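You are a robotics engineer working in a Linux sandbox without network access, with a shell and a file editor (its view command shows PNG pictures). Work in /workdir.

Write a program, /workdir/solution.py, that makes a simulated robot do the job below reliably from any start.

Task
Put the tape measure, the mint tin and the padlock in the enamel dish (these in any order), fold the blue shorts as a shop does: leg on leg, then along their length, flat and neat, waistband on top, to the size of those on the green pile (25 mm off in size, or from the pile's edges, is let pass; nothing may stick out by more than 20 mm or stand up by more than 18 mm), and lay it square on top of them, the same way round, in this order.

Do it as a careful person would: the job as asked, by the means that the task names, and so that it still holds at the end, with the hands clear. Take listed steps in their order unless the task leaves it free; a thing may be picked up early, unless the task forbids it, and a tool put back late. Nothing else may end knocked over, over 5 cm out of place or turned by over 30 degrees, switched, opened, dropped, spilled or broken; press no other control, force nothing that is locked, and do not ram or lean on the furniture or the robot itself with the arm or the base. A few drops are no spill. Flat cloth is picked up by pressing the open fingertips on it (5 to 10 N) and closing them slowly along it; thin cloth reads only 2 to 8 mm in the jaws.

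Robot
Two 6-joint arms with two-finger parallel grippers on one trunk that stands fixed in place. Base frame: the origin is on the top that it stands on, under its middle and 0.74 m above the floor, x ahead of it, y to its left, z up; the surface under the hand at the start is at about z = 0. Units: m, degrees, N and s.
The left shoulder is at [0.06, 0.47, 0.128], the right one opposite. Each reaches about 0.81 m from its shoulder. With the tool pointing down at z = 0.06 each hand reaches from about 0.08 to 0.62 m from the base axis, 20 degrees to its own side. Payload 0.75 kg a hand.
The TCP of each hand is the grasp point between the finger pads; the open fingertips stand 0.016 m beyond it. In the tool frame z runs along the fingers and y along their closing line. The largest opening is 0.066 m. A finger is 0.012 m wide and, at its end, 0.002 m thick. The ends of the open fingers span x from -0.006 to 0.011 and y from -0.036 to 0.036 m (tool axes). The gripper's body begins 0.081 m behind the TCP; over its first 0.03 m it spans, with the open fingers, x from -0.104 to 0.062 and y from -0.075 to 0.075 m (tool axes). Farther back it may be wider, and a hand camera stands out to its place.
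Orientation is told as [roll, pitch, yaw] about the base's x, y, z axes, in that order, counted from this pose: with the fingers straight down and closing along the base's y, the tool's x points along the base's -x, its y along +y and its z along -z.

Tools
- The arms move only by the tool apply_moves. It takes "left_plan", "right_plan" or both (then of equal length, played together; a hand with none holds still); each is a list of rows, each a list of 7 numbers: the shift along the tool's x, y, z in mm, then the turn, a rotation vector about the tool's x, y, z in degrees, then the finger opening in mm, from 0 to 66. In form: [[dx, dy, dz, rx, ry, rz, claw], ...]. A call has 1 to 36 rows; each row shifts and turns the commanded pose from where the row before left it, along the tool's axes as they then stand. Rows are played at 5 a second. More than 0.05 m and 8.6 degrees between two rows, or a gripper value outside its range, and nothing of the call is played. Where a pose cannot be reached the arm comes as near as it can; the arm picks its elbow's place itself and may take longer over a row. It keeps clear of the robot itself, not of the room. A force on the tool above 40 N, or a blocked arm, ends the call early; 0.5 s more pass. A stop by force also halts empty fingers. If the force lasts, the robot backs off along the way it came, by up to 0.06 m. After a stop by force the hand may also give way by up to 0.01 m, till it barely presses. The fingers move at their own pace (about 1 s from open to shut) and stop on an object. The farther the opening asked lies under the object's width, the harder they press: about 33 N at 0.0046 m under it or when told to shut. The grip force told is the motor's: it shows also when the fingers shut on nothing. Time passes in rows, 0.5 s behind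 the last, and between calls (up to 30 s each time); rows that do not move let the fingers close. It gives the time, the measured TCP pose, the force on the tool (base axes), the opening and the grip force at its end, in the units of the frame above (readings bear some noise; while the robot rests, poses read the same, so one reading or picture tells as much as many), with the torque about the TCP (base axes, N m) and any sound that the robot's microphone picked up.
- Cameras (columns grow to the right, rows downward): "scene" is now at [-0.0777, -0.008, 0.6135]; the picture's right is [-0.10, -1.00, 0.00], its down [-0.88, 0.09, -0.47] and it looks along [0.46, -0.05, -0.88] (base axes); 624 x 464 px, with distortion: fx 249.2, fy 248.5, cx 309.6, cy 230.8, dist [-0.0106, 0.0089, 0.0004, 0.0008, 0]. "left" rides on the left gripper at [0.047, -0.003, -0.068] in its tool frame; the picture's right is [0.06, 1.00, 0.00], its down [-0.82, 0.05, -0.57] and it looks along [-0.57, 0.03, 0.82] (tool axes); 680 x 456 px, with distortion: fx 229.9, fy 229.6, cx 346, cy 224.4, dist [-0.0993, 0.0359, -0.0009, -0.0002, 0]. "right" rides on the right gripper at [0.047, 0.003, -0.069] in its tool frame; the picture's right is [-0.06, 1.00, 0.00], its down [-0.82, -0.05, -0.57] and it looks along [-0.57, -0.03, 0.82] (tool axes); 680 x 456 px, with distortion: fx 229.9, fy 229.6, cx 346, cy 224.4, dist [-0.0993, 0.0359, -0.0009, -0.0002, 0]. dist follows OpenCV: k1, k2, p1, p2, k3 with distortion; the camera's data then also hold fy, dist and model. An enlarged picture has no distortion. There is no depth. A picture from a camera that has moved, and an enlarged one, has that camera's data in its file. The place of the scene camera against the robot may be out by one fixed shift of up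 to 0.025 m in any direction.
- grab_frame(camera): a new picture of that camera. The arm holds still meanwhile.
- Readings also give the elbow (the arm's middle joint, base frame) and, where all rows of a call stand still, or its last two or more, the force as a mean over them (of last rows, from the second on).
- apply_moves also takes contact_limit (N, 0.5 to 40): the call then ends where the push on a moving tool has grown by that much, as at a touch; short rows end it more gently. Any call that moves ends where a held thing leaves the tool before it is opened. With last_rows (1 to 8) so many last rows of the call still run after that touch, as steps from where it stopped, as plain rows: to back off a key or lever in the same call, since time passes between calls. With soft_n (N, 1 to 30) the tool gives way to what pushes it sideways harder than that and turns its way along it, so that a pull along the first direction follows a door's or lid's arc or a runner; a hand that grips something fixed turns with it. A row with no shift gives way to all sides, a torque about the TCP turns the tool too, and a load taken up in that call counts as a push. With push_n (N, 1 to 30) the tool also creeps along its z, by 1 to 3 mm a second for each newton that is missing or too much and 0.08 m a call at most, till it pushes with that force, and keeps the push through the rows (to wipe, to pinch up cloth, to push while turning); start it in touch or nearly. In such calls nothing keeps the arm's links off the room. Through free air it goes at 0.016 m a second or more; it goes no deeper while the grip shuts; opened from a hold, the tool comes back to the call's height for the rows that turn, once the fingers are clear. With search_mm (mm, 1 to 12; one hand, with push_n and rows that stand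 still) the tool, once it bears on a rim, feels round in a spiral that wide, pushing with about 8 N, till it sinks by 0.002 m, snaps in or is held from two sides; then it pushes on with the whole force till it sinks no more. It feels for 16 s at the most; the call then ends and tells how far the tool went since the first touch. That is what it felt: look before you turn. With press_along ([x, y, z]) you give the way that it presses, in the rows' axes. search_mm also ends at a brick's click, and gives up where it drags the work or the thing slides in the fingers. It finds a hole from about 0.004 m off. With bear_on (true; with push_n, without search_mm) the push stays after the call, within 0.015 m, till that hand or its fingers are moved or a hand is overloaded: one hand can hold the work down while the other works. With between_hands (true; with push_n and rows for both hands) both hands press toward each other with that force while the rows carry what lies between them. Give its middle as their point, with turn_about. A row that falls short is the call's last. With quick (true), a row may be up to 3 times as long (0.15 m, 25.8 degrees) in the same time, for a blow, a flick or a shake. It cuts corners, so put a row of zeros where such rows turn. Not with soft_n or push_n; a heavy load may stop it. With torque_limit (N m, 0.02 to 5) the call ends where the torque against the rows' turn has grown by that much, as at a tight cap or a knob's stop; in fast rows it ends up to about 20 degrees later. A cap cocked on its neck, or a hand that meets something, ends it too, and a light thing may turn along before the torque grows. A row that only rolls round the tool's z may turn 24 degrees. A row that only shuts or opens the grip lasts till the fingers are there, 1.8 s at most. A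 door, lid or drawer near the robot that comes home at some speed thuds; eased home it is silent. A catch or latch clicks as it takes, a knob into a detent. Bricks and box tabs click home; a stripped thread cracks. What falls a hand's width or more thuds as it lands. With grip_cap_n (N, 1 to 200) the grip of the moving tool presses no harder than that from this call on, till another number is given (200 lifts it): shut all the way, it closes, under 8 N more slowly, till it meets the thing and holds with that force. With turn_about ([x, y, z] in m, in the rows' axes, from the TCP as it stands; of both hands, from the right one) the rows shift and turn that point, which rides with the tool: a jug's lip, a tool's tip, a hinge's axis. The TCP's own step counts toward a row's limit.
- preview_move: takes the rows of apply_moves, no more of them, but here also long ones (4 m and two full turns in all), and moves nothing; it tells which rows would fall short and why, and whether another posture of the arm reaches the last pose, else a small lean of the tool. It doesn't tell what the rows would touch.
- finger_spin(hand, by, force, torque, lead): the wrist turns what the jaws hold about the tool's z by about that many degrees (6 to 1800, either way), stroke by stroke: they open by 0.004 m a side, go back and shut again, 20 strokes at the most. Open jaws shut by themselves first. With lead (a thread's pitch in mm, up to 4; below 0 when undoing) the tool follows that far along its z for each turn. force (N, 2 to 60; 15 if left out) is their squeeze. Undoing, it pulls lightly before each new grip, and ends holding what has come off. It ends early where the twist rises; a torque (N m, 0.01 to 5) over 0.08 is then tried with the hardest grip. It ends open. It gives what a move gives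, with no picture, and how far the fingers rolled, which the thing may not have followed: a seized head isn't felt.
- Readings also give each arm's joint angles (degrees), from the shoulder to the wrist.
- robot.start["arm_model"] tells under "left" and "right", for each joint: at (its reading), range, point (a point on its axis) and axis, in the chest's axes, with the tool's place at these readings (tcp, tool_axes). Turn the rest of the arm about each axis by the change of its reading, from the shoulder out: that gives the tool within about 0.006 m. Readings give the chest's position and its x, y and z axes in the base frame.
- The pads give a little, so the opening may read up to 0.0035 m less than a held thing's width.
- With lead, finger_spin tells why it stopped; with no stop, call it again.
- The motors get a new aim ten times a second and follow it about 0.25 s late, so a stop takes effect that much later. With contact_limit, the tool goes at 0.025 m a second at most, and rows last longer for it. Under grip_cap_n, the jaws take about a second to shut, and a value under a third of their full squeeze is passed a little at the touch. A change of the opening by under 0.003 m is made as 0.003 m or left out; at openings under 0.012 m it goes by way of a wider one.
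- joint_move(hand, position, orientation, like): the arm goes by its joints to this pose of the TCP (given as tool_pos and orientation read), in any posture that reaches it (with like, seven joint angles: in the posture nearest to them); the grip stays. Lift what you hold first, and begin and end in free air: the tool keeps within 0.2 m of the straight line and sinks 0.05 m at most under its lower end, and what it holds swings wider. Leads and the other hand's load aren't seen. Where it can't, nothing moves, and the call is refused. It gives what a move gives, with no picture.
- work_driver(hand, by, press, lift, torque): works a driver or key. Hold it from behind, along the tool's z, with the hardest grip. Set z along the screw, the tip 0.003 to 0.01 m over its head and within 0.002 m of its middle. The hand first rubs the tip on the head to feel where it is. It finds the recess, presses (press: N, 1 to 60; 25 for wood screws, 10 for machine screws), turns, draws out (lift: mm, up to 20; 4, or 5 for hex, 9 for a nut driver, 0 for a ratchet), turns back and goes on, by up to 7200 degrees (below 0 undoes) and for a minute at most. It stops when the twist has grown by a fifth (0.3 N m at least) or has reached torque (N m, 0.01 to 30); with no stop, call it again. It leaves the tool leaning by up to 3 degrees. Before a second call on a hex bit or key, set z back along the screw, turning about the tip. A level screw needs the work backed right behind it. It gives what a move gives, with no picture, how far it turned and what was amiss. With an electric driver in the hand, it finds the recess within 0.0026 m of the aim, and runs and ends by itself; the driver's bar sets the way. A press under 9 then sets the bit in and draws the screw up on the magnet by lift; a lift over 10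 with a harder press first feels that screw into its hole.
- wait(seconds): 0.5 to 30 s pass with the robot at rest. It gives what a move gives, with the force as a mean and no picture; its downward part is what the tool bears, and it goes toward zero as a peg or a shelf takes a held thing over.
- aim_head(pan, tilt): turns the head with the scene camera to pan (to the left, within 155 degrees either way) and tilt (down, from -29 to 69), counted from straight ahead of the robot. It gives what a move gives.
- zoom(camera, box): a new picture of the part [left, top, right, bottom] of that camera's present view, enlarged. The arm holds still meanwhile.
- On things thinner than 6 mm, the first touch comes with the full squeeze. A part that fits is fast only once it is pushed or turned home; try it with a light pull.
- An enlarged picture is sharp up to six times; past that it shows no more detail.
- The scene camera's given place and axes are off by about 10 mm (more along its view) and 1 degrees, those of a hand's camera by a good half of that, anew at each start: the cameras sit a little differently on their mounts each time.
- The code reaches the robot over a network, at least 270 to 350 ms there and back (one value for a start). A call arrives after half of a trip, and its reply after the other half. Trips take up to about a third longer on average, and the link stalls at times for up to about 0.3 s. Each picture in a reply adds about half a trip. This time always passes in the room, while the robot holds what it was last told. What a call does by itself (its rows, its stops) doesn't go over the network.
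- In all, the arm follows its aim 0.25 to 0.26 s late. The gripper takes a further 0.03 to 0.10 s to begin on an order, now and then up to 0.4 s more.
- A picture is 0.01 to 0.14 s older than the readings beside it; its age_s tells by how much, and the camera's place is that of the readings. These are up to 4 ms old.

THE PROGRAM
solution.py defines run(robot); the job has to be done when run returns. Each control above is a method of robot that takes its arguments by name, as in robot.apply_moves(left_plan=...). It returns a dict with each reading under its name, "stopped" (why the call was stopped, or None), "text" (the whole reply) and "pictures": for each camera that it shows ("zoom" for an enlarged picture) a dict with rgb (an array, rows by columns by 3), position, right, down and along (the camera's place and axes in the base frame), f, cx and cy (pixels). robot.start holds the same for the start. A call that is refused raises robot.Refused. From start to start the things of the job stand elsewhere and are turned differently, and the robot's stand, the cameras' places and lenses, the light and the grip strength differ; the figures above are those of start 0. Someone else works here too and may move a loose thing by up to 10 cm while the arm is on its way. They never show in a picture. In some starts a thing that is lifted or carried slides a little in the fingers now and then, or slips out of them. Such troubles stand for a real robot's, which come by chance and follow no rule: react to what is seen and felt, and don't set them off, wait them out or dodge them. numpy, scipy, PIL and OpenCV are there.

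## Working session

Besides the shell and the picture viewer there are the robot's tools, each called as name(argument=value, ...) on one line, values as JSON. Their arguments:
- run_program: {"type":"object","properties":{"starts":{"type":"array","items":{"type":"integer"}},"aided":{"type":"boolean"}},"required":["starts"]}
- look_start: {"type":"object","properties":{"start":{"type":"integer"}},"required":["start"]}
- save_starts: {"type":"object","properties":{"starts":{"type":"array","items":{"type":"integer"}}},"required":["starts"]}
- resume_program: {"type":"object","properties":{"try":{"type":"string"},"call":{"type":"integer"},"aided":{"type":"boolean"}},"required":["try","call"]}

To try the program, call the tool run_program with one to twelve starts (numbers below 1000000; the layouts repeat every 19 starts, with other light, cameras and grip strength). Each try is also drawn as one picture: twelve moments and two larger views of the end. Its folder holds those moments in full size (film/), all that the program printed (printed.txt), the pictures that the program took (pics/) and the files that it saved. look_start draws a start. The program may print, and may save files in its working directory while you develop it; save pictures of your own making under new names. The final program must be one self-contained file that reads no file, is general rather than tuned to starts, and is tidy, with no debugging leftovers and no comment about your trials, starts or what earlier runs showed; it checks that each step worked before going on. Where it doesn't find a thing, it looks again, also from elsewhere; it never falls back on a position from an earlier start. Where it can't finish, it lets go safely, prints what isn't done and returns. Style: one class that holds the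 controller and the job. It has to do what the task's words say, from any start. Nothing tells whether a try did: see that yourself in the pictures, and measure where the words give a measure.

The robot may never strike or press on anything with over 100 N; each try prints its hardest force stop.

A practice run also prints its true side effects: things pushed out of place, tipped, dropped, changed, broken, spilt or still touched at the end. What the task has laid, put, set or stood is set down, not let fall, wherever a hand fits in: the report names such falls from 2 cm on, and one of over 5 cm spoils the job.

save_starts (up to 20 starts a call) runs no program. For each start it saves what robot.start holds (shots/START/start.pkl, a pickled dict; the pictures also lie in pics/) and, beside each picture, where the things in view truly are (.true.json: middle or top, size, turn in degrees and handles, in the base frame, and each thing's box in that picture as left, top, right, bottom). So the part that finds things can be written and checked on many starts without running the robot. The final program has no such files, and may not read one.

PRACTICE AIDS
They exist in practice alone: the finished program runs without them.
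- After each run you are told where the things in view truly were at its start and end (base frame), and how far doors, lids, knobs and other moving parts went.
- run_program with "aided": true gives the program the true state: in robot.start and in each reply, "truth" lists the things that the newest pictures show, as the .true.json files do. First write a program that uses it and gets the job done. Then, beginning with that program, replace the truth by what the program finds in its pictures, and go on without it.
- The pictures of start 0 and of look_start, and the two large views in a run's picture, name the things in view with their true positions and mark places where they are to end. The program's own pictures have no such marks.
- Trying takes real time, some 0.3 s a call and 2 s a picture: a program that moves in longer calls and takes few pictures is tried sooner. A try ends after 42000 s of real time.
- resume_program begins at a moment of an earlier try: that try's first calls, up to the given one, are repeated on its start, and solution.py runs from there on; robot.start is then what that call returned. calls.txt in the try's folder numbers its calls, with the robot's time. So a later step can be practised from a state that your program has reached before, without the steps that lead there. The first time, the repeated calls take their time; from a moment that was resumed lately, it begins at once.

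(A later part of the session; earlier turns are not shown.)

```bash
cd /workdir; cat /tmp/bash_jobs.1000/2139416dce97/stdout | tail -40; cat /tmp/bash_jobs.1000/2139416dce97/stderr | tail; ls; wc -l src/*.py sim/*.py
```

```text
def sub(f,*pairs):
    s=open(f).read()
    for a,b in zip(pairs[::2],pairs[1::2]):
        assert s.count(a)==1,(s.count(a),a)
        s=s.replace(a,b)
    open(f,'w').write(s)
def between(f,a,b,new):
    s=open(f).read(); i=s.index(a); k=s.index(b,i+1) if b else len(s)
    open(f,'w').write(s[:i]+new+s[k:])
125:    def park(self, *hands):
126-        """Raise the hands and take them out of the scene camera's view of the table."""
127-        self.move(*self.leaving(hands), {h: self.rest_pose(h) for h in hands})
128-
    def park(self, *hands):
        """Raise the hands and take them out of the scene camera's view of the table."""
        self.move(*self.leaving(hands), {h: self.rest_pose(h) for h in hands})

    # ---- Cameras ----

    def picture(self, raw, scene=True):
1 - 139 ['92 taut', '131 taut', '135 taut']
0 - 165 ['18 arms collide', '30 taut', '34 taut', '39 taut', '48 taut', '53 taut', '57 taut', '67 taut', '67 OVERSTRETCH', '68 the held thing left the tool', '86 taut', '86 OVERSTRETCH', '88 the held thing left the tool', '117 taut', '117 OVERSTRETCH', '119 the held thing left the tool', '155 the fingers came up empty']
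3 - 150 ['37 taut', '41 taut', '59 right out of reach', '100 taut', '104 taut', '122 taut', '142 taut', '146 taut']
2 - 135 ['17 arms collide', '33 taut', '45 taut', '50 taut', '51 arms collide', '55 arms collide', '61 taut', '62 arms collide', '62 OVERSTRETCH', '63 the held thing left the tool', '98 the fingers came up empty', '117 the shorts lay off to one side']
Traceback (most recent call last):
  File "/workdir/sim/u1.py", line 8, in run
    edge=j.survey(); place,mis=fit_shape(edge,FLAT)
  File "/workdir/job.py", line 691, in survey
    raise Unfinished("the blue shorts were not found")
job.Unfinished: the blue shorts were not found

real	13m24.586s
user	25m32.534s
sys	0m2.386s
__pycache__
build.sh
cal1.py
dev.py
ed.py
job.py
layouts.json
lib0.py
mont.py
pics
runs
shots
sim
sol007.py
solution.py
src
start0
t_band.py
t_things.py
v
vw.py
  198 src/10_head.py
  221 src/20_ctrl.py
  160 src/30_things.py
  258 src/40_cloth.py
    3 src/90_run.py
  211 sim/cloth.py
  114 sim/fake.py
  125 sim/jit.py
   10 sim/t1.py
   19 sim/t2.py
   22 sim/t3.py
   24 sim/t4.py
   22 sim/t5.py
   17 sim/u1.py
 1404 total
```

```bash
cd /workdir; cat src/10_head.py src/20_ctrl.py
```

```text
"""Put three small things in the dish, then spread, fold and stack the blue shorts."""
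import cv2
import numpy as np
from scipy import ndimage
from scipy.optimize import least_squares
from scipy.spatial import cKDTree
from scipy.spatial.transform import Rotation as Rot

HANDS = ("left", "right")
SIDE = {"left": 1, "right": -1}
OTHER = {"left": "right", "right": "left"}
SHOULDER = {h: np.array([0.06, 0.47 * SIDE[h], 0.128]) for h in HANDS}
UPPER_ARM, FOREARM, WRIST = 0.3058, 0.300, 0.200
FINGERS_DOWN = np.diag([-1.0, 1.0, -1.0])
TIP = 0.016
UP = np.array([0.0, 0.0, 1.0])
ROW_S = 0.2

# Colour, size (across the grip, along it, height) and corner radius.
DISH_SIZE, DISH_FLOOR = (0.160, 0.125, 0.025), 0.004
LOOKS = {
    "padlock": ("yellow", (0.036, 0.032, 0.016), 0.003),
    "mint tin": ("mint", (0.036, 0.058, 0.018), 0.005),
    "tape measure": ("yellow", (0.046, 0.046, 0.020), 0.012),
    "dish": ("red", DISH_SIZE, 0.025),
}
# Places in the dish: along it, across it, and the direction of the grip.
SLOTS = {"padlock": (-0.016, -0.027, 90), "mint tin": (0.041, 0.0, 0), "tape measure": (-0.030, 0.024, 0)}

# Outlines of the shorts, counted from the middle of the waist: along the legs, and to the left.
SIDE_SEAM = np.array([(0, 0.187), (0.045, 0.187), (0.085, 0.212), (0.16, 0.244), (0.22, 0.263),
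                      (0.278, 0.278), (0.36, 0.293), (0.48, 0.308)])
INSEAM = np.array([(0.48, 0.05), (0.29, 0)])
LEG_ON_LEG = np.vstack([SIDE_SEAM, INSEAM, (0, 0)])
FLAT = np.vstack([LEG_ON_LEG[:-1], LEG_ON_LEG[-3::-1] * (1, -1)])
FOLDED_LENGTH = 0.278
FOLDED = np.array([(0, 0), (0, 0.193), (0.045, 0.193), (0.083, 0.212), (0.088, 0.315), (0.22, 0.298),
                   (FOLDED_LENGTH, 0.280), (FOLDED_LENGTH, 0)])
PILE_TOP = 0.032
EDGE_STEP = 0.004


class Unfinished(Exception):
    """A step of the job cannot be completed."""


class Setback(Exception):
    """A move with the cloth went wrong, and it has to be looked at again."""


def unit(v):
    v = np.asarray(v, float)
    return v / max(np.linalg.norm(v), 1e-12)


def heading(degrees):
    return np.array([np.cos(np.radians(degrees)), np.sin(np.radians(degrees))])


def bearing(v):
    return np.degrees(np.arctan2(v[1], v[0]))


def wrap(degrees, period=360):
    return (degrees + period / 2) % period - period / 2


def turned(points, degrees):
    c, s = heading(degrees)
    return np.asarray(points, float) @ np.array([[c, s], [-s, c]])


def at(xy, z):
    return np.array([xy[0], xy[1], z], float)


def tool_axes(yaw, lean=0.0, toward=0.0):
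    """Fingers down and turned by yaw, then leaned so that they point toward a bearing."""
    axis = at(heading(toward - 90), 0)
    turn = Rot.from_rotvec(np.radians(lean) * axis) * Rot.from_euler("z", yaw, degrees=True)
    return turn.as_matrix() @ FINGERS_DOWN


def project(pic, points):
    local = (np.reshape(points, (-1, 3)) - pic["position"]) @ pic["axes"].T
    flat = local[:, :2] / np.maximum(local[:, 2:], 1e-3)
    r2 = np.minimum((flat ** 2).sum(1, keepdims=True), 9)
    return flat * (1 + pic["dist"][0] * r2 + pic["dist"][1] * r2 ** 2) * pic["focal"] + pic["centre"]


def on_plane(pic, pixels, z=0.0):
    """Where the rays through these pixels meet the level z."""
    bent = flat = (np.reshape(pixels, (-1, 2)) - pic["centre"]) / pic["focal"]
    for _ in range(6):
        r2 = (flat ** 2).sum(1, keepdims=True)
        flat = bent / (1 + pic["dist"][0] * r2 + pic["dist"][1] * r2 ** 2)
    rays = np.c_[flat, np.ones(len(flat))] @ pic["axes"]
    return (pic["position"] + rays * ((z - pic["position"][2]) / rays[:, 2])[:, None])[:, :2]


def colour_mask(rgb, colour):
    """Pixels of a colour, in a picture that is balanced so that the table is white."""
    r, g, b = np.moveaxis(rgb + 0.02, -1, 0)
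    rules = {
        "blue": lambda: (b > 1.33 * r) & (b > 1.12 * g),
        "red": lambda: (r > 1.7 * g) & (g < 1.45 * b),
        "yellow": lambda: (r > 1.9 * b) & (g > 1.5 * b) & (r > g),
        "mint": lambda: (g > 1.35 * r) & (g > 0.97 * b) & (b > r),
        "olive": lambda: (g > 1.17 * b) & (g > 1.02 * r) & (r > b),
        "table": lambda: (g > 0.55) & (abs(r - b) < 0.2 * g),
    }
    return cv2.morphologyEx(rules[colour]().astype(np.uint8), cv2.MORPH_OPEN, np.ones((3, 3)))


def outlines(mask):
    """Outer contours of a mask, the largest first."""
    found = cv2.findContours(mask, cv2.RETR_EXTERNAL, cv2.CHAIN_APPROX_NONE)[0]
    return [c[:, 0] for c in sorted(found, key=cv2.contourArea, reverse=True) if len(c) > 12]


def area(points):
    return cv2.contourArea(np.float32(points))


def centroid(outline):
    moments = cv2.moments(np.float32(outline) * 1000)
    return np.array([moments["m10"], moments["m01"]]) / max(moments["m00"], 1) / 1000


def depth_in(outline, point):
    """How far a point lies inside an outline; negative outside it."""
    return cv2.pointPolygonTest(np.float32(outline), (float(point[0]), float(point[1])), True)


def distance(a, b):
    return np.linalg.norm(np.subtract(a, b), axis=-1)


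def placed(points, place):
    """Points of a thing's own frame in the base frame; place is its origin and turn."""
    return place[0] + turned(points, place[1])


def within(points, place):
    return turned(np.subtract(points, place[0]), -place[1])


def resampled(outline):
    """An outline as evenly spaced points, counterclockwise."""
    closed = np.vstack([outline, outline[:1]])
    run = np.r_[0, np.cumsum(distance(closed[1:], closed[:-1]))]
    points = np.array([np.interp(np.arange(0, run[-1], EDGE_STEP), run, c) for c in closed.T]).T
    return points if cv2.contourArea(np.float32(points), True) > 0 else points[::-1]


def inward(edge, span):
    """For each point of an edge, the direction into the shape."""
    chord = np.roll(edge, -span, 0) - np.roll(edge, span, 0)
    return turned(chord / np.maximum(distance(chord, 0), 1e-9)[:, None], 90)


def corner_near(edge, guess, outward, radius=0.06):
    """The point of an edge, near a guess, that lies farthest toward a bearing."""
    gap = distance(edge, guess)
    near = edge[gap <= max(radius, gap.min())]
    return near[np.argmax(near @ heading(outward))]


def fit_shape(edge, shape):
    """The place of a shape that suits an edge best, and the widest gaps that remain."""
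    model = resampled(shape)
    model_tree, edge_tree = cKDTree(model), cKDTree(edge)
    fits = []
    for yaw in range(-180, 180, 45):
        place = centroid(edge) - turned(centroid(model), yaw), yaw
        for _ in range(16):
            (out, nearest), (back, seen) = model_tree.query(within(edge, place)), edge_tree.query(placed(model, place))
            gaps, own, real = np.r_[out, back], np.r_[model[nearest], model], np.r_[edge, edge[seen]]
            weight = 1 / (0.005 + gaps)
            own_mean, real_mean = weight @ own / weight.sum(), weight @ real / weight.sum()
            m = (own - own_mean).T * weight @ (real - real_mean)
            yaw = bearing((m[0, 0] + m[1, 1], m[0, 1] - m[1, 0]))
            place = real_mean - turned(own_mean, yaw), yaw
        fits.append((gaps.mean(), place, np.percentile(gaps, 97)))
    return min(fits, key=lambda fit: fit[0])[1:]


def dragged(place, grip, path):
    """Where the folded shorts come to lie if their point grip is pulled along a path."""
    arm = grip - centroid(FOLDED)
    trail = (arm @ arm + 0.11 ** 2) / np.linalg.norm(arm)
    point, yaw = placed(grip, place), place[1]
    for goal in path:
        lag = np.radians(wrap(bearing(goal - point) - bearing(arm) - yaw))
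        yaw += np.degrees(lag - 2 * np.arctan(np.tan(lag / 2) * np.exp(-distance(goal, point) / trail)))
        point = goal
    return point - turned(grip, yaw), yaw


class Job:
    """The controller of both arms and the job that it does."""

    def __init__(self, robot):
        self.robot = robot
        self.reading = robot.start
        self.command = {h: self.pose(h) for h in HANDS}
        self.aim = dict(self.command)
        self.claw = {h: 1000 * self.width(h) for h in HANDS}
        self.camera_error = np.zeros(6)
        self.overview = None
        self.far_edge = None
        self.dish = None
        self.pile = None

    # ---- Arms ----

    def pose(self, hand):
        turn = Rot.from_euler("xyz", self.reading[hand + "_orientation"], degrees=True)
        return np.array(self.reading[hand + "_tool_pos"]), turn.as_matrix() @ FINGERS_DOWN

    def width(self, hand):
        return self.reading[hand + "_grip_width"]

    @staticmethod
    def outward(hand, point):
        return bearing(np.asarray(point)[:2] - SHOULDER[hand][:2])

    def natural(self, hand, point, lean=0.0):
        out = self.outward(hand, point)
        return tool_axes(out, lean, out)

    @staticmethod
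    def joints(hand, point, axes):
        """Joint angles in radians, counted from the arm stretched straight up."""
        wrist = point - WRIST * axes[:, 2] - SHOULDER[hand]
        span = min(np.linalg.norm(wrist), UPPER_ARM + FOREARM - 1e-6)
        elbow = np.pi - np.arccos((UPPER_ARM ** 2 + FOREARM ** 2 - span ** 2) / (2 * UPPER_ARM * FOREARM))
        lift = np.arctan2(np.hypot(*wrist[:2]), wrist[2]) - np.arcsin(FOREARM * np.sin(elbow) / span)
        swing = np.arctan2(wrist[1], wrist[0])
        m = Rot.from_euler("ZY", [swing, lift + elbow]).as_matrix().T @ axes
        return np.array([swing, lift, elbow, np.arctan2(m[1, 2], m[0, 2]),
                         np.arccos(np.clip(m[2, 2], -1, 1)), np.arctan2(m[2, 1], -m[2, 0])])

    @staticmethod
    def slack(hand, point, axes):
        """How much farther the arm could stretch in this pose."""
        return UPPER_ARM + FOREARM - 0.010 - np.linalg.norm(point - WRIST * axes[:, 2] - SHOULDER[hand])

    @staticmethod
    def pitched(yaw, pitch, roll=0.0):
        return tool_axes(yaw, pitch, yaw) @ Rot.from_euler("x", roll, degrees=True).as_matrix()

    def lean_to_reach(self, hand, point, yaw, most_pitch):
        """The least pitch about the closing line, and roll across it, that reach a point."""
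        leans = sorted(((pitch, roll) for pitch in range(-most_pitch, most_pitch + 1, 4) for roll in range(-20, 21, 2)),
                       key=lambda lean: abs(lean[0]) + 6 * abs(lean[1]))
        return next((lean for lean in leans if self.slack(hand, point, self.pitched(yaw, *lean)) > 0), None)

    def play(self, paths, **options):
        """Send paths of (point, axes, claw) as rows; False if the robot stopped them."""
        for first in range(0, len(next(iter(paths.values()))), 36):
            plans = {}
            for hand, path in paths.items():
                plans[hand + "_plan"] = rows = []
                for point, axes, claw in path[first:first + 36]:
                    self.aim[hand], self.claw[hand] = (point, axes), claw
                    last, last_axes = self.command[hand]
                    turn = Rot.from_matrix(last_axes.T @ axes).as_rotvec(degrees=True)
                    row = [*(1000 * (point - last) @ last_axes), *turn, np.clip(claw, 0, 66)]
                    rows.append([float(v) for v in row])
                    self.command[hand] = (point, axes)
            self.reading = self.robot.apply_moves(**plans, **options)
            if self.reading["stopped"] or "out of reach" in self.reading["text"]:
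                for hand in paths:
                    self.aim[hand] = self.command[hand] = self.pose(hand)
                return False
        return True

    def move(self, *legs, **options):
        """Go through legs of {hand: (point, axes, claw)}, where None keeps a value.

        A leg may also give its "speed" and its least number of "rows".
        """
        hands = [h for h in HANDS if any(h in leg for leg in legs)]
        state = {h: (*self.aim[h], self.claw[h]) for h in hands}
        paths = {h: [] for h in hands}
        for leg in legs:
            goal = {h: [old if new is None else np.asarray(new, float)
                        for old, new in zip(state[h], leg.get(h, [None] * 3))] for h in hands}
            turn = {h: Rot.from_matrix(goal[h][1] @ state[h][1].T).as_rotvec() for h in hands}
            rows = leg.get("rows", 1)
            for h in hands:
                rows = max(rows, np.linalg.norm(goal[h][0] - state[h][0]) / (leg.get("speed", 0.2) * ROW_S),
                           np.degrees(np.linalg.norm(turn[h])) / 7)
            for t in np.linspace(0, 1, int(np.ceil(rows)) + 1)[1:]:
                for h in hands:
                    point, axes, claw = state[h]
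                    paths[h].append((point + t * (goal[h][0] - point),
                                     Rot.from_rotvec(t * turn[h]).as_matrix() @ axes,
                                     claw + t * (goal[h][2] - claw)))
            state = goal
        return self.play(paths, **options)

    def step(self, hand, point=None, axes=None, claw=None, **leg):
        return self.move({hand: (point, axes, claw), **leg})

    def rest_pose(self, hand):
        point = np.array([0.22, 0.66, 0.24] if hand == "left" else [0.30, -0.52, 0.30])
        return point, self.natural(hand, point), None

    def leaving(self, hands):
        """The legs in which the hands let go of any cloth and rise."""
        loosen, rise = {}, {}
        for hand in hands:
            if self.holds(hand):
                loosen |= {hand: (None, None, 30), "rows": 3}
            point, axes = self.aim[hand]
            point = at(point, max(point[2], 0.14))
            short = max(0, 0.01 - self.slack(hand, point, axes))
            rise[hand] = (point - at(1.2 * short * heading(self.outward(hand, point)), 0), None, None)
        return [loosen, rise] if loosen else [rise]

    def park(self, *hands):
        """Raise the hands and take them out of the scene camera's view of the table."""
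        self.move(*self.leaving(hands), {h: self.rest_pose(h) for h in hands})

    # ---- Cameras ----

    def picture(self, raw, scene=True):
        """A picture with its camera model, corrected by the calibration."""
        error = self.camera_error if scene else np.zeros(6)
        axes = np.array([raw["right"], raw["down"], raw["along"]], float)
        return {"raw": raw, "position": raw["position"] + error[:3],
                "axes": Rot.from_rotvec(error[3:]).apply(axes),
                "focal": np.array([raw["f"], raw.get("fy", raw["f"])]),
                "centre": np.array([raw["cx"], raw["cy"]]), "dist": raw.get("dist", np.zeros(5))}

    def balanced(self, pic):
        """Add the picture's colours, scaled so that the table in it is white."""
        rgb = cv2.GaussianBlur(pic["raw"]["rgb"].astype(np.float32), (0, 0), 0.8)
        sample = rgb[::3, ::3].reshape(-1, 3)
        least = sample.min(1)
        pale = (least > 0.7 * np.percentile(least, 97)) & (sample.max(1) < 250)
        pic["rgb"] = rgb / np.maximum(np.median(sample[pale] if pale.any() else sample, axis=0), 1)
        return pic

    def frame(self, camera):
        raw = self.robot.grab_frame(camera=camera)["pictures"][camera]
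        return self.balanced(self.picture(raw, camera == "scene"))

    def look(self, centre, half_x, half_y):
        """An enlarged scene picture of the level rectangle around a point."""
        corners = [np.add(centre, (a * half_x, b * half_y, 0)) for a in (-1, 1) for b in (-1, 1)]
        pixels = project(self.overview, corners)
        size = np.array(self.overview["raw"]["rgb"].shape[1::-1])
        low = np.clip(pixels.min(0), 0, size - 40)
        high = np.clip(pixels.max(0), low + 40, size)
        reply = self.robot.zoom(camera="scene", box=[int(v) for v in (*low, *high)])
        return self.balanced(self.picture(reply["pictures"]["zoom"]))

    def sight_fingertip(self, hand):
        """The picture, place and pixel of the shut fingers' outermost corner, if it shows clearly."""
        point, axes = self.pose(hand)
        pic = self.look(point, 0.10, 0.11)
        bright = pic["rgb"].max(2)
        dark = (bright < 1.5 * np.percentile(bright, 12)).astype(np.uint8)
        shapes = outlines(cv2.morphologyEx(dark, cv2.MORPH_OPEN, np.ones((3, 3))))
        if not shapes:
            return None
        corners = np.array([point + axes @ (x, y, TIP) for x in (-0.006, 0.006) for y in (-0.002, 0.002)])
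        pixels = project(pic, corners)
        along = unit(pixels.mean(0) - project(pic, point)[0])
        scale = pic["focal"][0] / np.linalg.norm(point - pic["position"])
        edge = shapes[0][np.linalg.norm(shapes[0] - pixels.mean(0), axis=1) < 0.06 * scale]
        if not len(edge):
            return None
        reach = edge @ along
        pixel = edge[reach > reach.max() - 0.0007 * scale].mean(0)
        ring = pixel + 0.010 * scale * np.array([heading(a) for a in range(0, 360, 6)])
        around = ndimage.map_coordinates(bright, ring.T[::-1], order=1, mode="nearest")
        if not 0.08 < np.mean(around < 1.8 * np.percentile(bright, 12)) < 0.36:
            return None
        return pic["raw"], corners[np.argmax(pixels @ along)], pixel

    def calibrate(self):
        """Find where the scene camera truly is, from the fingertips at known places."""
        self.reading = self.robot.aim_head(pan=5, tilt=52)
        self.overview = self.frame("scene")
        spots = [(0.45, 0.16, 0.125, 0), (0.50, 0.42, 0.09, 0), (0.33, 0.36, 0.11, 0), (0.12, 0.17, 0.125, 38),
                 (0.40, 0.25, 0.15, 0), (0.42, 0.48, 0.12, 0), (0.14, 0.24, 0.14, 30)]
        sightings = []

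        def misses(error):
            self.camera_error = error
            seen = [on_plane(self.picture(raw), pixel, p[2])[0] - p[:2] for raw, p, pixel in sightings]
            return np.r_[np.ravel(seen) / 0.003, error / 0.015]

        for count, (x, y, z, lean) in enumerate(spots, 1):
            places = {h: np.array([x, y * SIDE[h], z]) for h in HANDS}
            self.move({h: (p, self.natural(h, p, lean), 0) for h, p in places.items()})
            sightings += filter(None, [self.sight_fingertip(h) for h in HANDS])
            if count >= 4:
                fit = least_squares(misses, np.zeros(6), loss="soft_l1")
                agreeing = np.sum(np.linalg.norm(misses(fit.x)[:-6].reshape(-1, 2), axis=1) < 2.5)
                if agreeing >= 7:
                    break
        if agreeing < 4:
            raise Unfinished("the scene camera could not be calibrated")
        self.park(*HANDS)
        self.overview = self.frame("scene")
        self.far_edge = self.find_far_edge()

    def find_far_edge(self):
        xs, ys = np.arange(0.45, 0.85, 0.002), np.arange(-0.45, 0.6, 0.02)
        pixels = project(self.overview, [(x, y, 0) for x in xs for y in ys])
        pale = ndimage.map_coordinates(self.overview["rgb"].min(2), pixels.T[::-1], order=1, mode="nearest")
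        profile = np.percentile(pale.reshape(len(xs), -1), 70, axis=1)
        return xs[np.argmin(np.gradient(ndimage.gaussian_filter1d(profile, 2)))]
```

```bash
cd /workdir; cat src/40_cloth.py src/90_run.py
```

```text
    # ---- Handling cloth ----

    def holds(self, hand):
        return self.claw[hand] == 0 and self.width(hand) > 0.0006

    def tip(self, hand):
        point, axes = self.aim[hand]
        return point + TIP * axes[:, 2]

    def floor(self, point):
        """The height of what the cloth lies on at a point."""
        return PILE_TOP if depth_in(placed(FOLDED, self.pile), point) > -0.008 else 0.0

    def can_pinch(self, hand, point):
        """Whether a point is within reach, on the table and clear of the dish and the robot."""
        return (0.14 < distance(point, SHOULDER[hand][:2]) < 0.735 and 0.05 < point[0] < self.far_edge - 0.015
                and distance(point, 0) > 0.11 and self.inset(point, self.dish) < -0.025)

    def reaching(self, hand, tip, yaw):
        """The pose with the fingertips at a point, leaning outward no more than it takes."""
        out = self.outward(hand, tip)
        poses = []
        for lean in range(15, 126, 3):
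            axes = tool_axes(yaw, lean, out)
            poses.append((tip - TIP * axes[:, 2], axes))
            if self.slack(hand, *poses[-1]) > 0.003 and self.joints(hand, *poses[-1])[4] < np.radians(118):
                return poses[-1]
        return max(poses, key=lambda pose: self.slack(hand, *pose))

    def yaw(self, hand):
        """The turn of a hand about the vertical, apart from its lean."""
        quaternion = Rot.from_matrix(self.aim[hand][1] @ FINGERS_DOWN).as_quat()
        return wrap(2 * bearing(quaternion[[3, 2]]))

    def carry(self, *stops, speed=0.22):
        """Take the held cloth through stops of {hand: (fingertip point, yaw)}."""
        legs = [{h: (*self.reaching(h, np.array(tip, float), yaw), None) for h, (tip, yaw) in stop.items()}
                | {"speed": speed} for stop in stops]
        self.move(*legs)
        if self.reading["stopped"] or not all(self.holds(h) for h in stops[0]):
            raise Setback(self.reading["stopped"] or "the cloth slipped")

    def pinch_axes(self, hand, point, closing, least):
        """Tool axes with both fingertips level that close along a bearing, or as near to it as reaches."""
        out = self.outward(hand, point)
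        yaw = out + wrap(closing + 90 - out, 180)
        for share in np.linspace(1, 0, 11):
            for pitch in range(least, 49, 3):
                axes = self.pitched(out + share * (yaw - out), pitch)
                if self.slack(hand, point - TIP * axes[:, 2], axes) > 0.004:
                    return axes
        raise Setback("the cloth is out of reach")

    def pinch(self, grips, opening=30, thickness=0.002):
        """Press the open fingertips on the cloth at {hand: (point, closing bearing)} and shut them."""
        points = [grips[h][0] if h in grips else self.tip(h)[:2] for h in HANDS]
        least = int(np.clip(250 * (0.32 - distance(*points)), 0, 39))
        for _ in range(2):
            above, down = {}, {}
            for hand, (point, closing) in grips.items():
                tip = at(point, self.floor(point) + thickness)
                axes = self.pinch_axes(hand, tip, closing, least)
                above[hand] = (tip + 0.05 * UP - 0.05 * axes[:, 2], axes, opening)
                down[hand] = (tip - (TIP + 0.003) * axes[:, 2], None, None)
            if not self.move(*self.leaving(grips), above | {"speed": 0.24}, down | {"speed": 0.14}):
                raise Setback("the way to the cloth was blocked")
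            self.move({h: (None, None, None) for h in grips} | {"rows": 3},
                      {h: (None, None, 0) for h in grips} | {"rows": 3}, push_n=6)
            for hand in grips:
                point, axes = self.aim[hand]
                sunk = (self.pose(hand)[0] - point) @ axes[:, 2] + 0.005
                self.aim[hand] = self.command[hand] = (point + sunk * axes[:, 2], axes)
            grips = {h: grip for h, grip in grips.items() if not self.holds(h)}
            if not grips:
                return
            opening += 20
        raise Setback("the fingers came up empty")

    def set_down(self):
        """Bring whatever cloth is still held to the middle of the table and let go of it."""
        holding = [h for h in HANDS if self.holds(h) and self.tip(h)[2] > 0.07]
        free = [h for h in HANDS if h not in holding]
        if free:
            self.park(*free)
        if holding:
            apart = 0.11 if len(holding) == 2 else 0
            for route in ([(0.42, apart, 0.55)], [(0.30, apart, 0.25), (0.20, 0.16, 0.04)]):
                self.move(*[{h: (*self.reaching(h, np.array([x, 0.02 + y * SIDE[h], z]), -90 * SIDE[h]), None)
                             for h in holding} for x, y, z in route])
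            self.park(*holding)

    # ---- Seeing cloth ----

    @staticmethod
    def edge_in(pic, colour, height):
        """The outline of the largest patch of a colour, taken to lie at a height."""
        shapes = outlines(colour_mask(pic["rgb"], colour))
        if not shapes or area(shapes[0]) < 400:
            return None
        return resampled(ndimage.gaussian_filter1d(on_plane(pic, shapes[0], height), 1.2, axis=0, mode="wrap"))

    def survey(self, height=0.005):
        """The outline of the blue shorts."""
        for look in range(2):
            edge = self.edge_in(self.frame("scene"), "blue", height)
            if edge is not None:
                low, high = edge.min(0) - 0.04, edge.max(0) + 0.04
                edge = self.edge_in(self.look(at((low + high) / 2, height), *(high - low) / 2), "blue", height)
            if edge is not None:
                return edge
            self.park(*HANDS)
        raise Unfinished("the blue shorts were not found")

    def find_pile(self):
        """The place of the green pile, from the far and near rims of its silhouette."""
        for look in range(2):
            pic = self.look((0.37, 0.50, 0), 0.25, 0.33) if look == 0 else self.frame("scene")
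            shapes = outlines(colour_mask(pic["rgb"], "olive"))
            if shapes and area(on_plane(pic, shapes[0])) > 0.6 * area(FOLDED):
                break
        else:
            raise Unfinished("the green pile was not found")
        ways = heading(np.arange(0, 360, 10))
        reach = np.minimum(*[(on_plane(pic, shapes[0], z) @ ways).max(0) for z in (0.004, PILE_TOP - 0.003)])
        (origin, yaw), _ = fit_shape(resampled(on_plane(pic, shapes[0], PILE_TOP / 2)), FOLDED)
        fit = least_squares(lambda p: (placed(FOLDED, (p[:2], p[2])) @ ways).max(0) - reach, [*origin, yaw],
                            loss="soft_l1", f_scale=0.003, x_scale=[0.01, 0.01, 3])
        self.pile = fit.x[:2], fit.x[2]

    @staticmethod
    def stitching(pic, edge, deep):
        """How clearly the waistband's two rows of stitches run beside each point of an edge."""
        shade = np.log(cv2.GaussianBlur(pic["raw"]["rgb"].astype(np.float32).mean(2), (0, 0), 0.9) + 5)
        strip = np.array([[(a, b) for b in np.arange(-0.021, 0.022, 0.0015)] for a in np.arange(0, 0.070, 0.001)])
        best = np.zeros(len(edge))
        for turn in (-14, -7, 0, 7, 14):
            across = turned(deep, turn)
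            grid = edge[:, None, None] + np.einsum("abk,nkj->nabj", strip, np.stack([across, turned(across, 90)], 1))
            pixels = project(pic, np.insert(grid, 2, 0.005, axis=3))
            tone = ndimage.map_coordinates(shade, pixels.T[::-1], order=1, mode="nearest").reshape(grid.shape[:3])
            tone = ndimage.uniform_filter1d(tone, 5, axis=2)
            before, after = np.roll(tone, 3, 1), np.roll(tone, -3, 1)
            groove = np.clip(np.minimum(before, after) - tone, -0.01, 0.04)
            groove[ndimage.maximum_filter1d(abs(before - after), 7, axis=1) > 0.22] = -0.01
            line = ndimage.maximum_filter1d(groove, 3, axis=1).mean(2)
            line -= np.maximum(np.median(line[:, 8:64], axis=1), 0)[:, None]
            second = ndimage.maximum_filter1d(line, 13, axis=1)
            best = np.maximum(best, np.minimum(line[:, 9:26], second[:, 39:56]).max(1))
        return best

    def find_waistband(self, edge):
        """The two ends of the waistband, where it runs along the outline."""
        score, deep = np.zeros(len(edge)), inward(edge, 5)
        unseen = edge[:, 0] > max([0] + [self.tip(h)[0] + 0.12 for h in HANDS if self.holds(h)])
        while unseen.sum() > 12:
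            rest = edge[unseen]
            first = rest[np.argmax(rest[:, 1])]
            part = unseen & (abs(edge - first) < (0.26, 0.26)).all(1)
            covered = np.vstack([edge[part], edge[part] + 0.06 * deep[part]])
            low, high = covered.min(0) - 0.02, covered.max(0) + 0.02
            score[part] = self.stitching(self.look(at((low + high) / 2, 0), *(high - low) / 2), edge[part], deep[part])
            unseen &= ~part
        total = np.cumsum(np.tile(np.minimum(score, 0.016) - 0.009, 2))
        runs = [(total[i + n] - total[i], i, n) for i in range(len(edge)) for n in range(10, min(110, len(edge)))]
        merit, first, count = max(runs)
        if merit < 0.15:
            return None
        ends = edge[first], edge[(first + count) % len(edge)]
        along = bearing(ends[1] - ends[0])
        return corner_near(edge, ends[0], along - 140), corner_near(edge, ends[1], along - 40)

    # ---- Spreading ----

    def lane(self):
        """The middle of the free strip of table between the dish and the pile."""
        rim = resampled(placed(FOLDED, self.pile))
        return float(np.clip(rim[rim[:, 0] > min(0.38, rim[:, 0].mean()), 1].min() - 0.30, 0.0, 0.06))

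    def abreast(self, x, z, span):
        return {h: ((x, self.lane() + SIDE[h] * span / 2, z), -90 * SIDE[h]) for h in HANDS}

    def hang(self):
        """Raise both hands and part them until the cloth is nearly taut; gives its span and drop."""
        x, z = 0.40, 0.52
        span = distance(self.tip("left"), self.tip("right")) - 0.02
        rise = [{h: (at(self.tip(h), 0.16), self.yaw(h)) for h in HANDS}]
        for _ in range(4):
            self.carry(*rise, self.abreast(x, z, span))
            rise = []
            pic = self.frame("scene")
            across, drops = np.linspace(-0.4, 0.4, 41) * span, np.arange(0, z, 0.003)
            pixels = project(pic, [(x, self.lane() + y, z - drop) for y in across for drop in drops])
            blue = ndimage.map_coordinates(colour_mask(pic["rgb"], "blue"), pixels.T[::-1], order=0)
            blue = blue.reshape(len(across), -1)
            sag = np.maximum(drops[blue.argmax(1)] - 0.01, 0)
            length = (np.hypot(span / 2 + across, sag) + np.hypot(span / 2 - across, sag)).max()
            slack, span = length - span, min(length, 0.66)
            if slack < 0.04 or length > span:
                break
        return span, drops[blue.any(0)].max(initial=0.2)

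    def lay_out(self, span, drop):
        """Sweep the hanging cloth onto the table, drawing it toward the robot."""
        near = 0.145
        far = min(0.66, near + drop + 0.16)
        self.carry(self.abreast(far, drop + 0.02, span), self.abreast(far - 0.05, drop - 0.02, span),
                   self.abreast(far - 0.13, drop - 0.045, span), self.abreast(near + 0.09, 0.10, span),
                   self.abreast(near, 0.015, min(span, 0.56)))

    def grip_inside(self, edge, index, depth=0.022):
        deep = inward(edge, 8)[index]
        return edge[index] + depth * deep, bearing(deep)

    def pinch_widest(self, edge):
        """Take a heap by two points that lie far apart, or else bring it to the middle."""
        grips = [self.grip_inside(edge, i, 0.03) for i in range(0, len(edge), 3)]
        options = {h: [g for g in grips if self.can_pinch(h, g[0])] for h in HANDS}
        pairs = [(distance(a[0], b[0]) + a[0][1] - b[0][1], a, b) for a in options["left"] for b in options["right"]
                 if a[0][1] - b[0][1] > 0.12]
        if pairs:
            _, left, right = max(pairs, key=lambda pair: pair[0])
            self.pinch({"left": (left[0], 0), "right": (right[0], 0)}, 44, 0.010)
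            return
        hand = max(HANDS, key=lambda h: len(options[h]))
        if not options[hand]:
            raise Unfinished("the blue shorts lie out of reach")
        self.pinch({hand: min(options[hand], key=lambda grip: distance(grip[0], (0.3, 0)))}, 44, 0.010)
        self.carry({hand: (at(self.tip(hand), 0.3), self.yaw(hand))})
        raise Setback("the shorts lay off to one side")

    def pinch_apex(self, edge):
        """Move the nearer hand to the part of the cloth that lies farthest from both."""
        for index in np.argsort(-edge[:, 0]):
            grip = self.grip_inside(edge, index)
            hand = min(HANDS, key=lambda h: distance(self.tip(h)[:2], grip[0]))
            if self.can_pinch(hand, grip[0]):
                return self.pinch({hand: grip}, 40, 0.004)
        raise Setback("the cloth is out of reach")

    def pinch_ends(self, ends):
        """Take both ends of a run of the outline, if the hands reach them."""
        along = bearing(ends[1] - ends[0])
        points = [ends[0] + turned((0.014, 0.018), along), ends[1] + turned((-0.014, 0.018), along)]
        grips = {h: (p, along + 90) for h, p in zip(HANDS, sorted(points, key=lambda p: -p[1]))}
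        if not all(self.can_pinch(h, grips[h][0]) for h in HANDS):
            return False
        self.pinch(grips)
        return True

    def spread(self, edge):
        """One round of taking a better hold, shaking the shorts out and laying them down."""
        ends = self.find_waistband(edge)
        if not (ends and distance(*ends) > 0.22 and self.pinch_ends(ends)):
            if all(self.holds(h) for h in HANDS):
                self.pinch_apex(edge)
            else:
                self.pinch_widest(edge)
        self.lay_out(*self.hang())

def run(robot):
    Job(robot).run()
```

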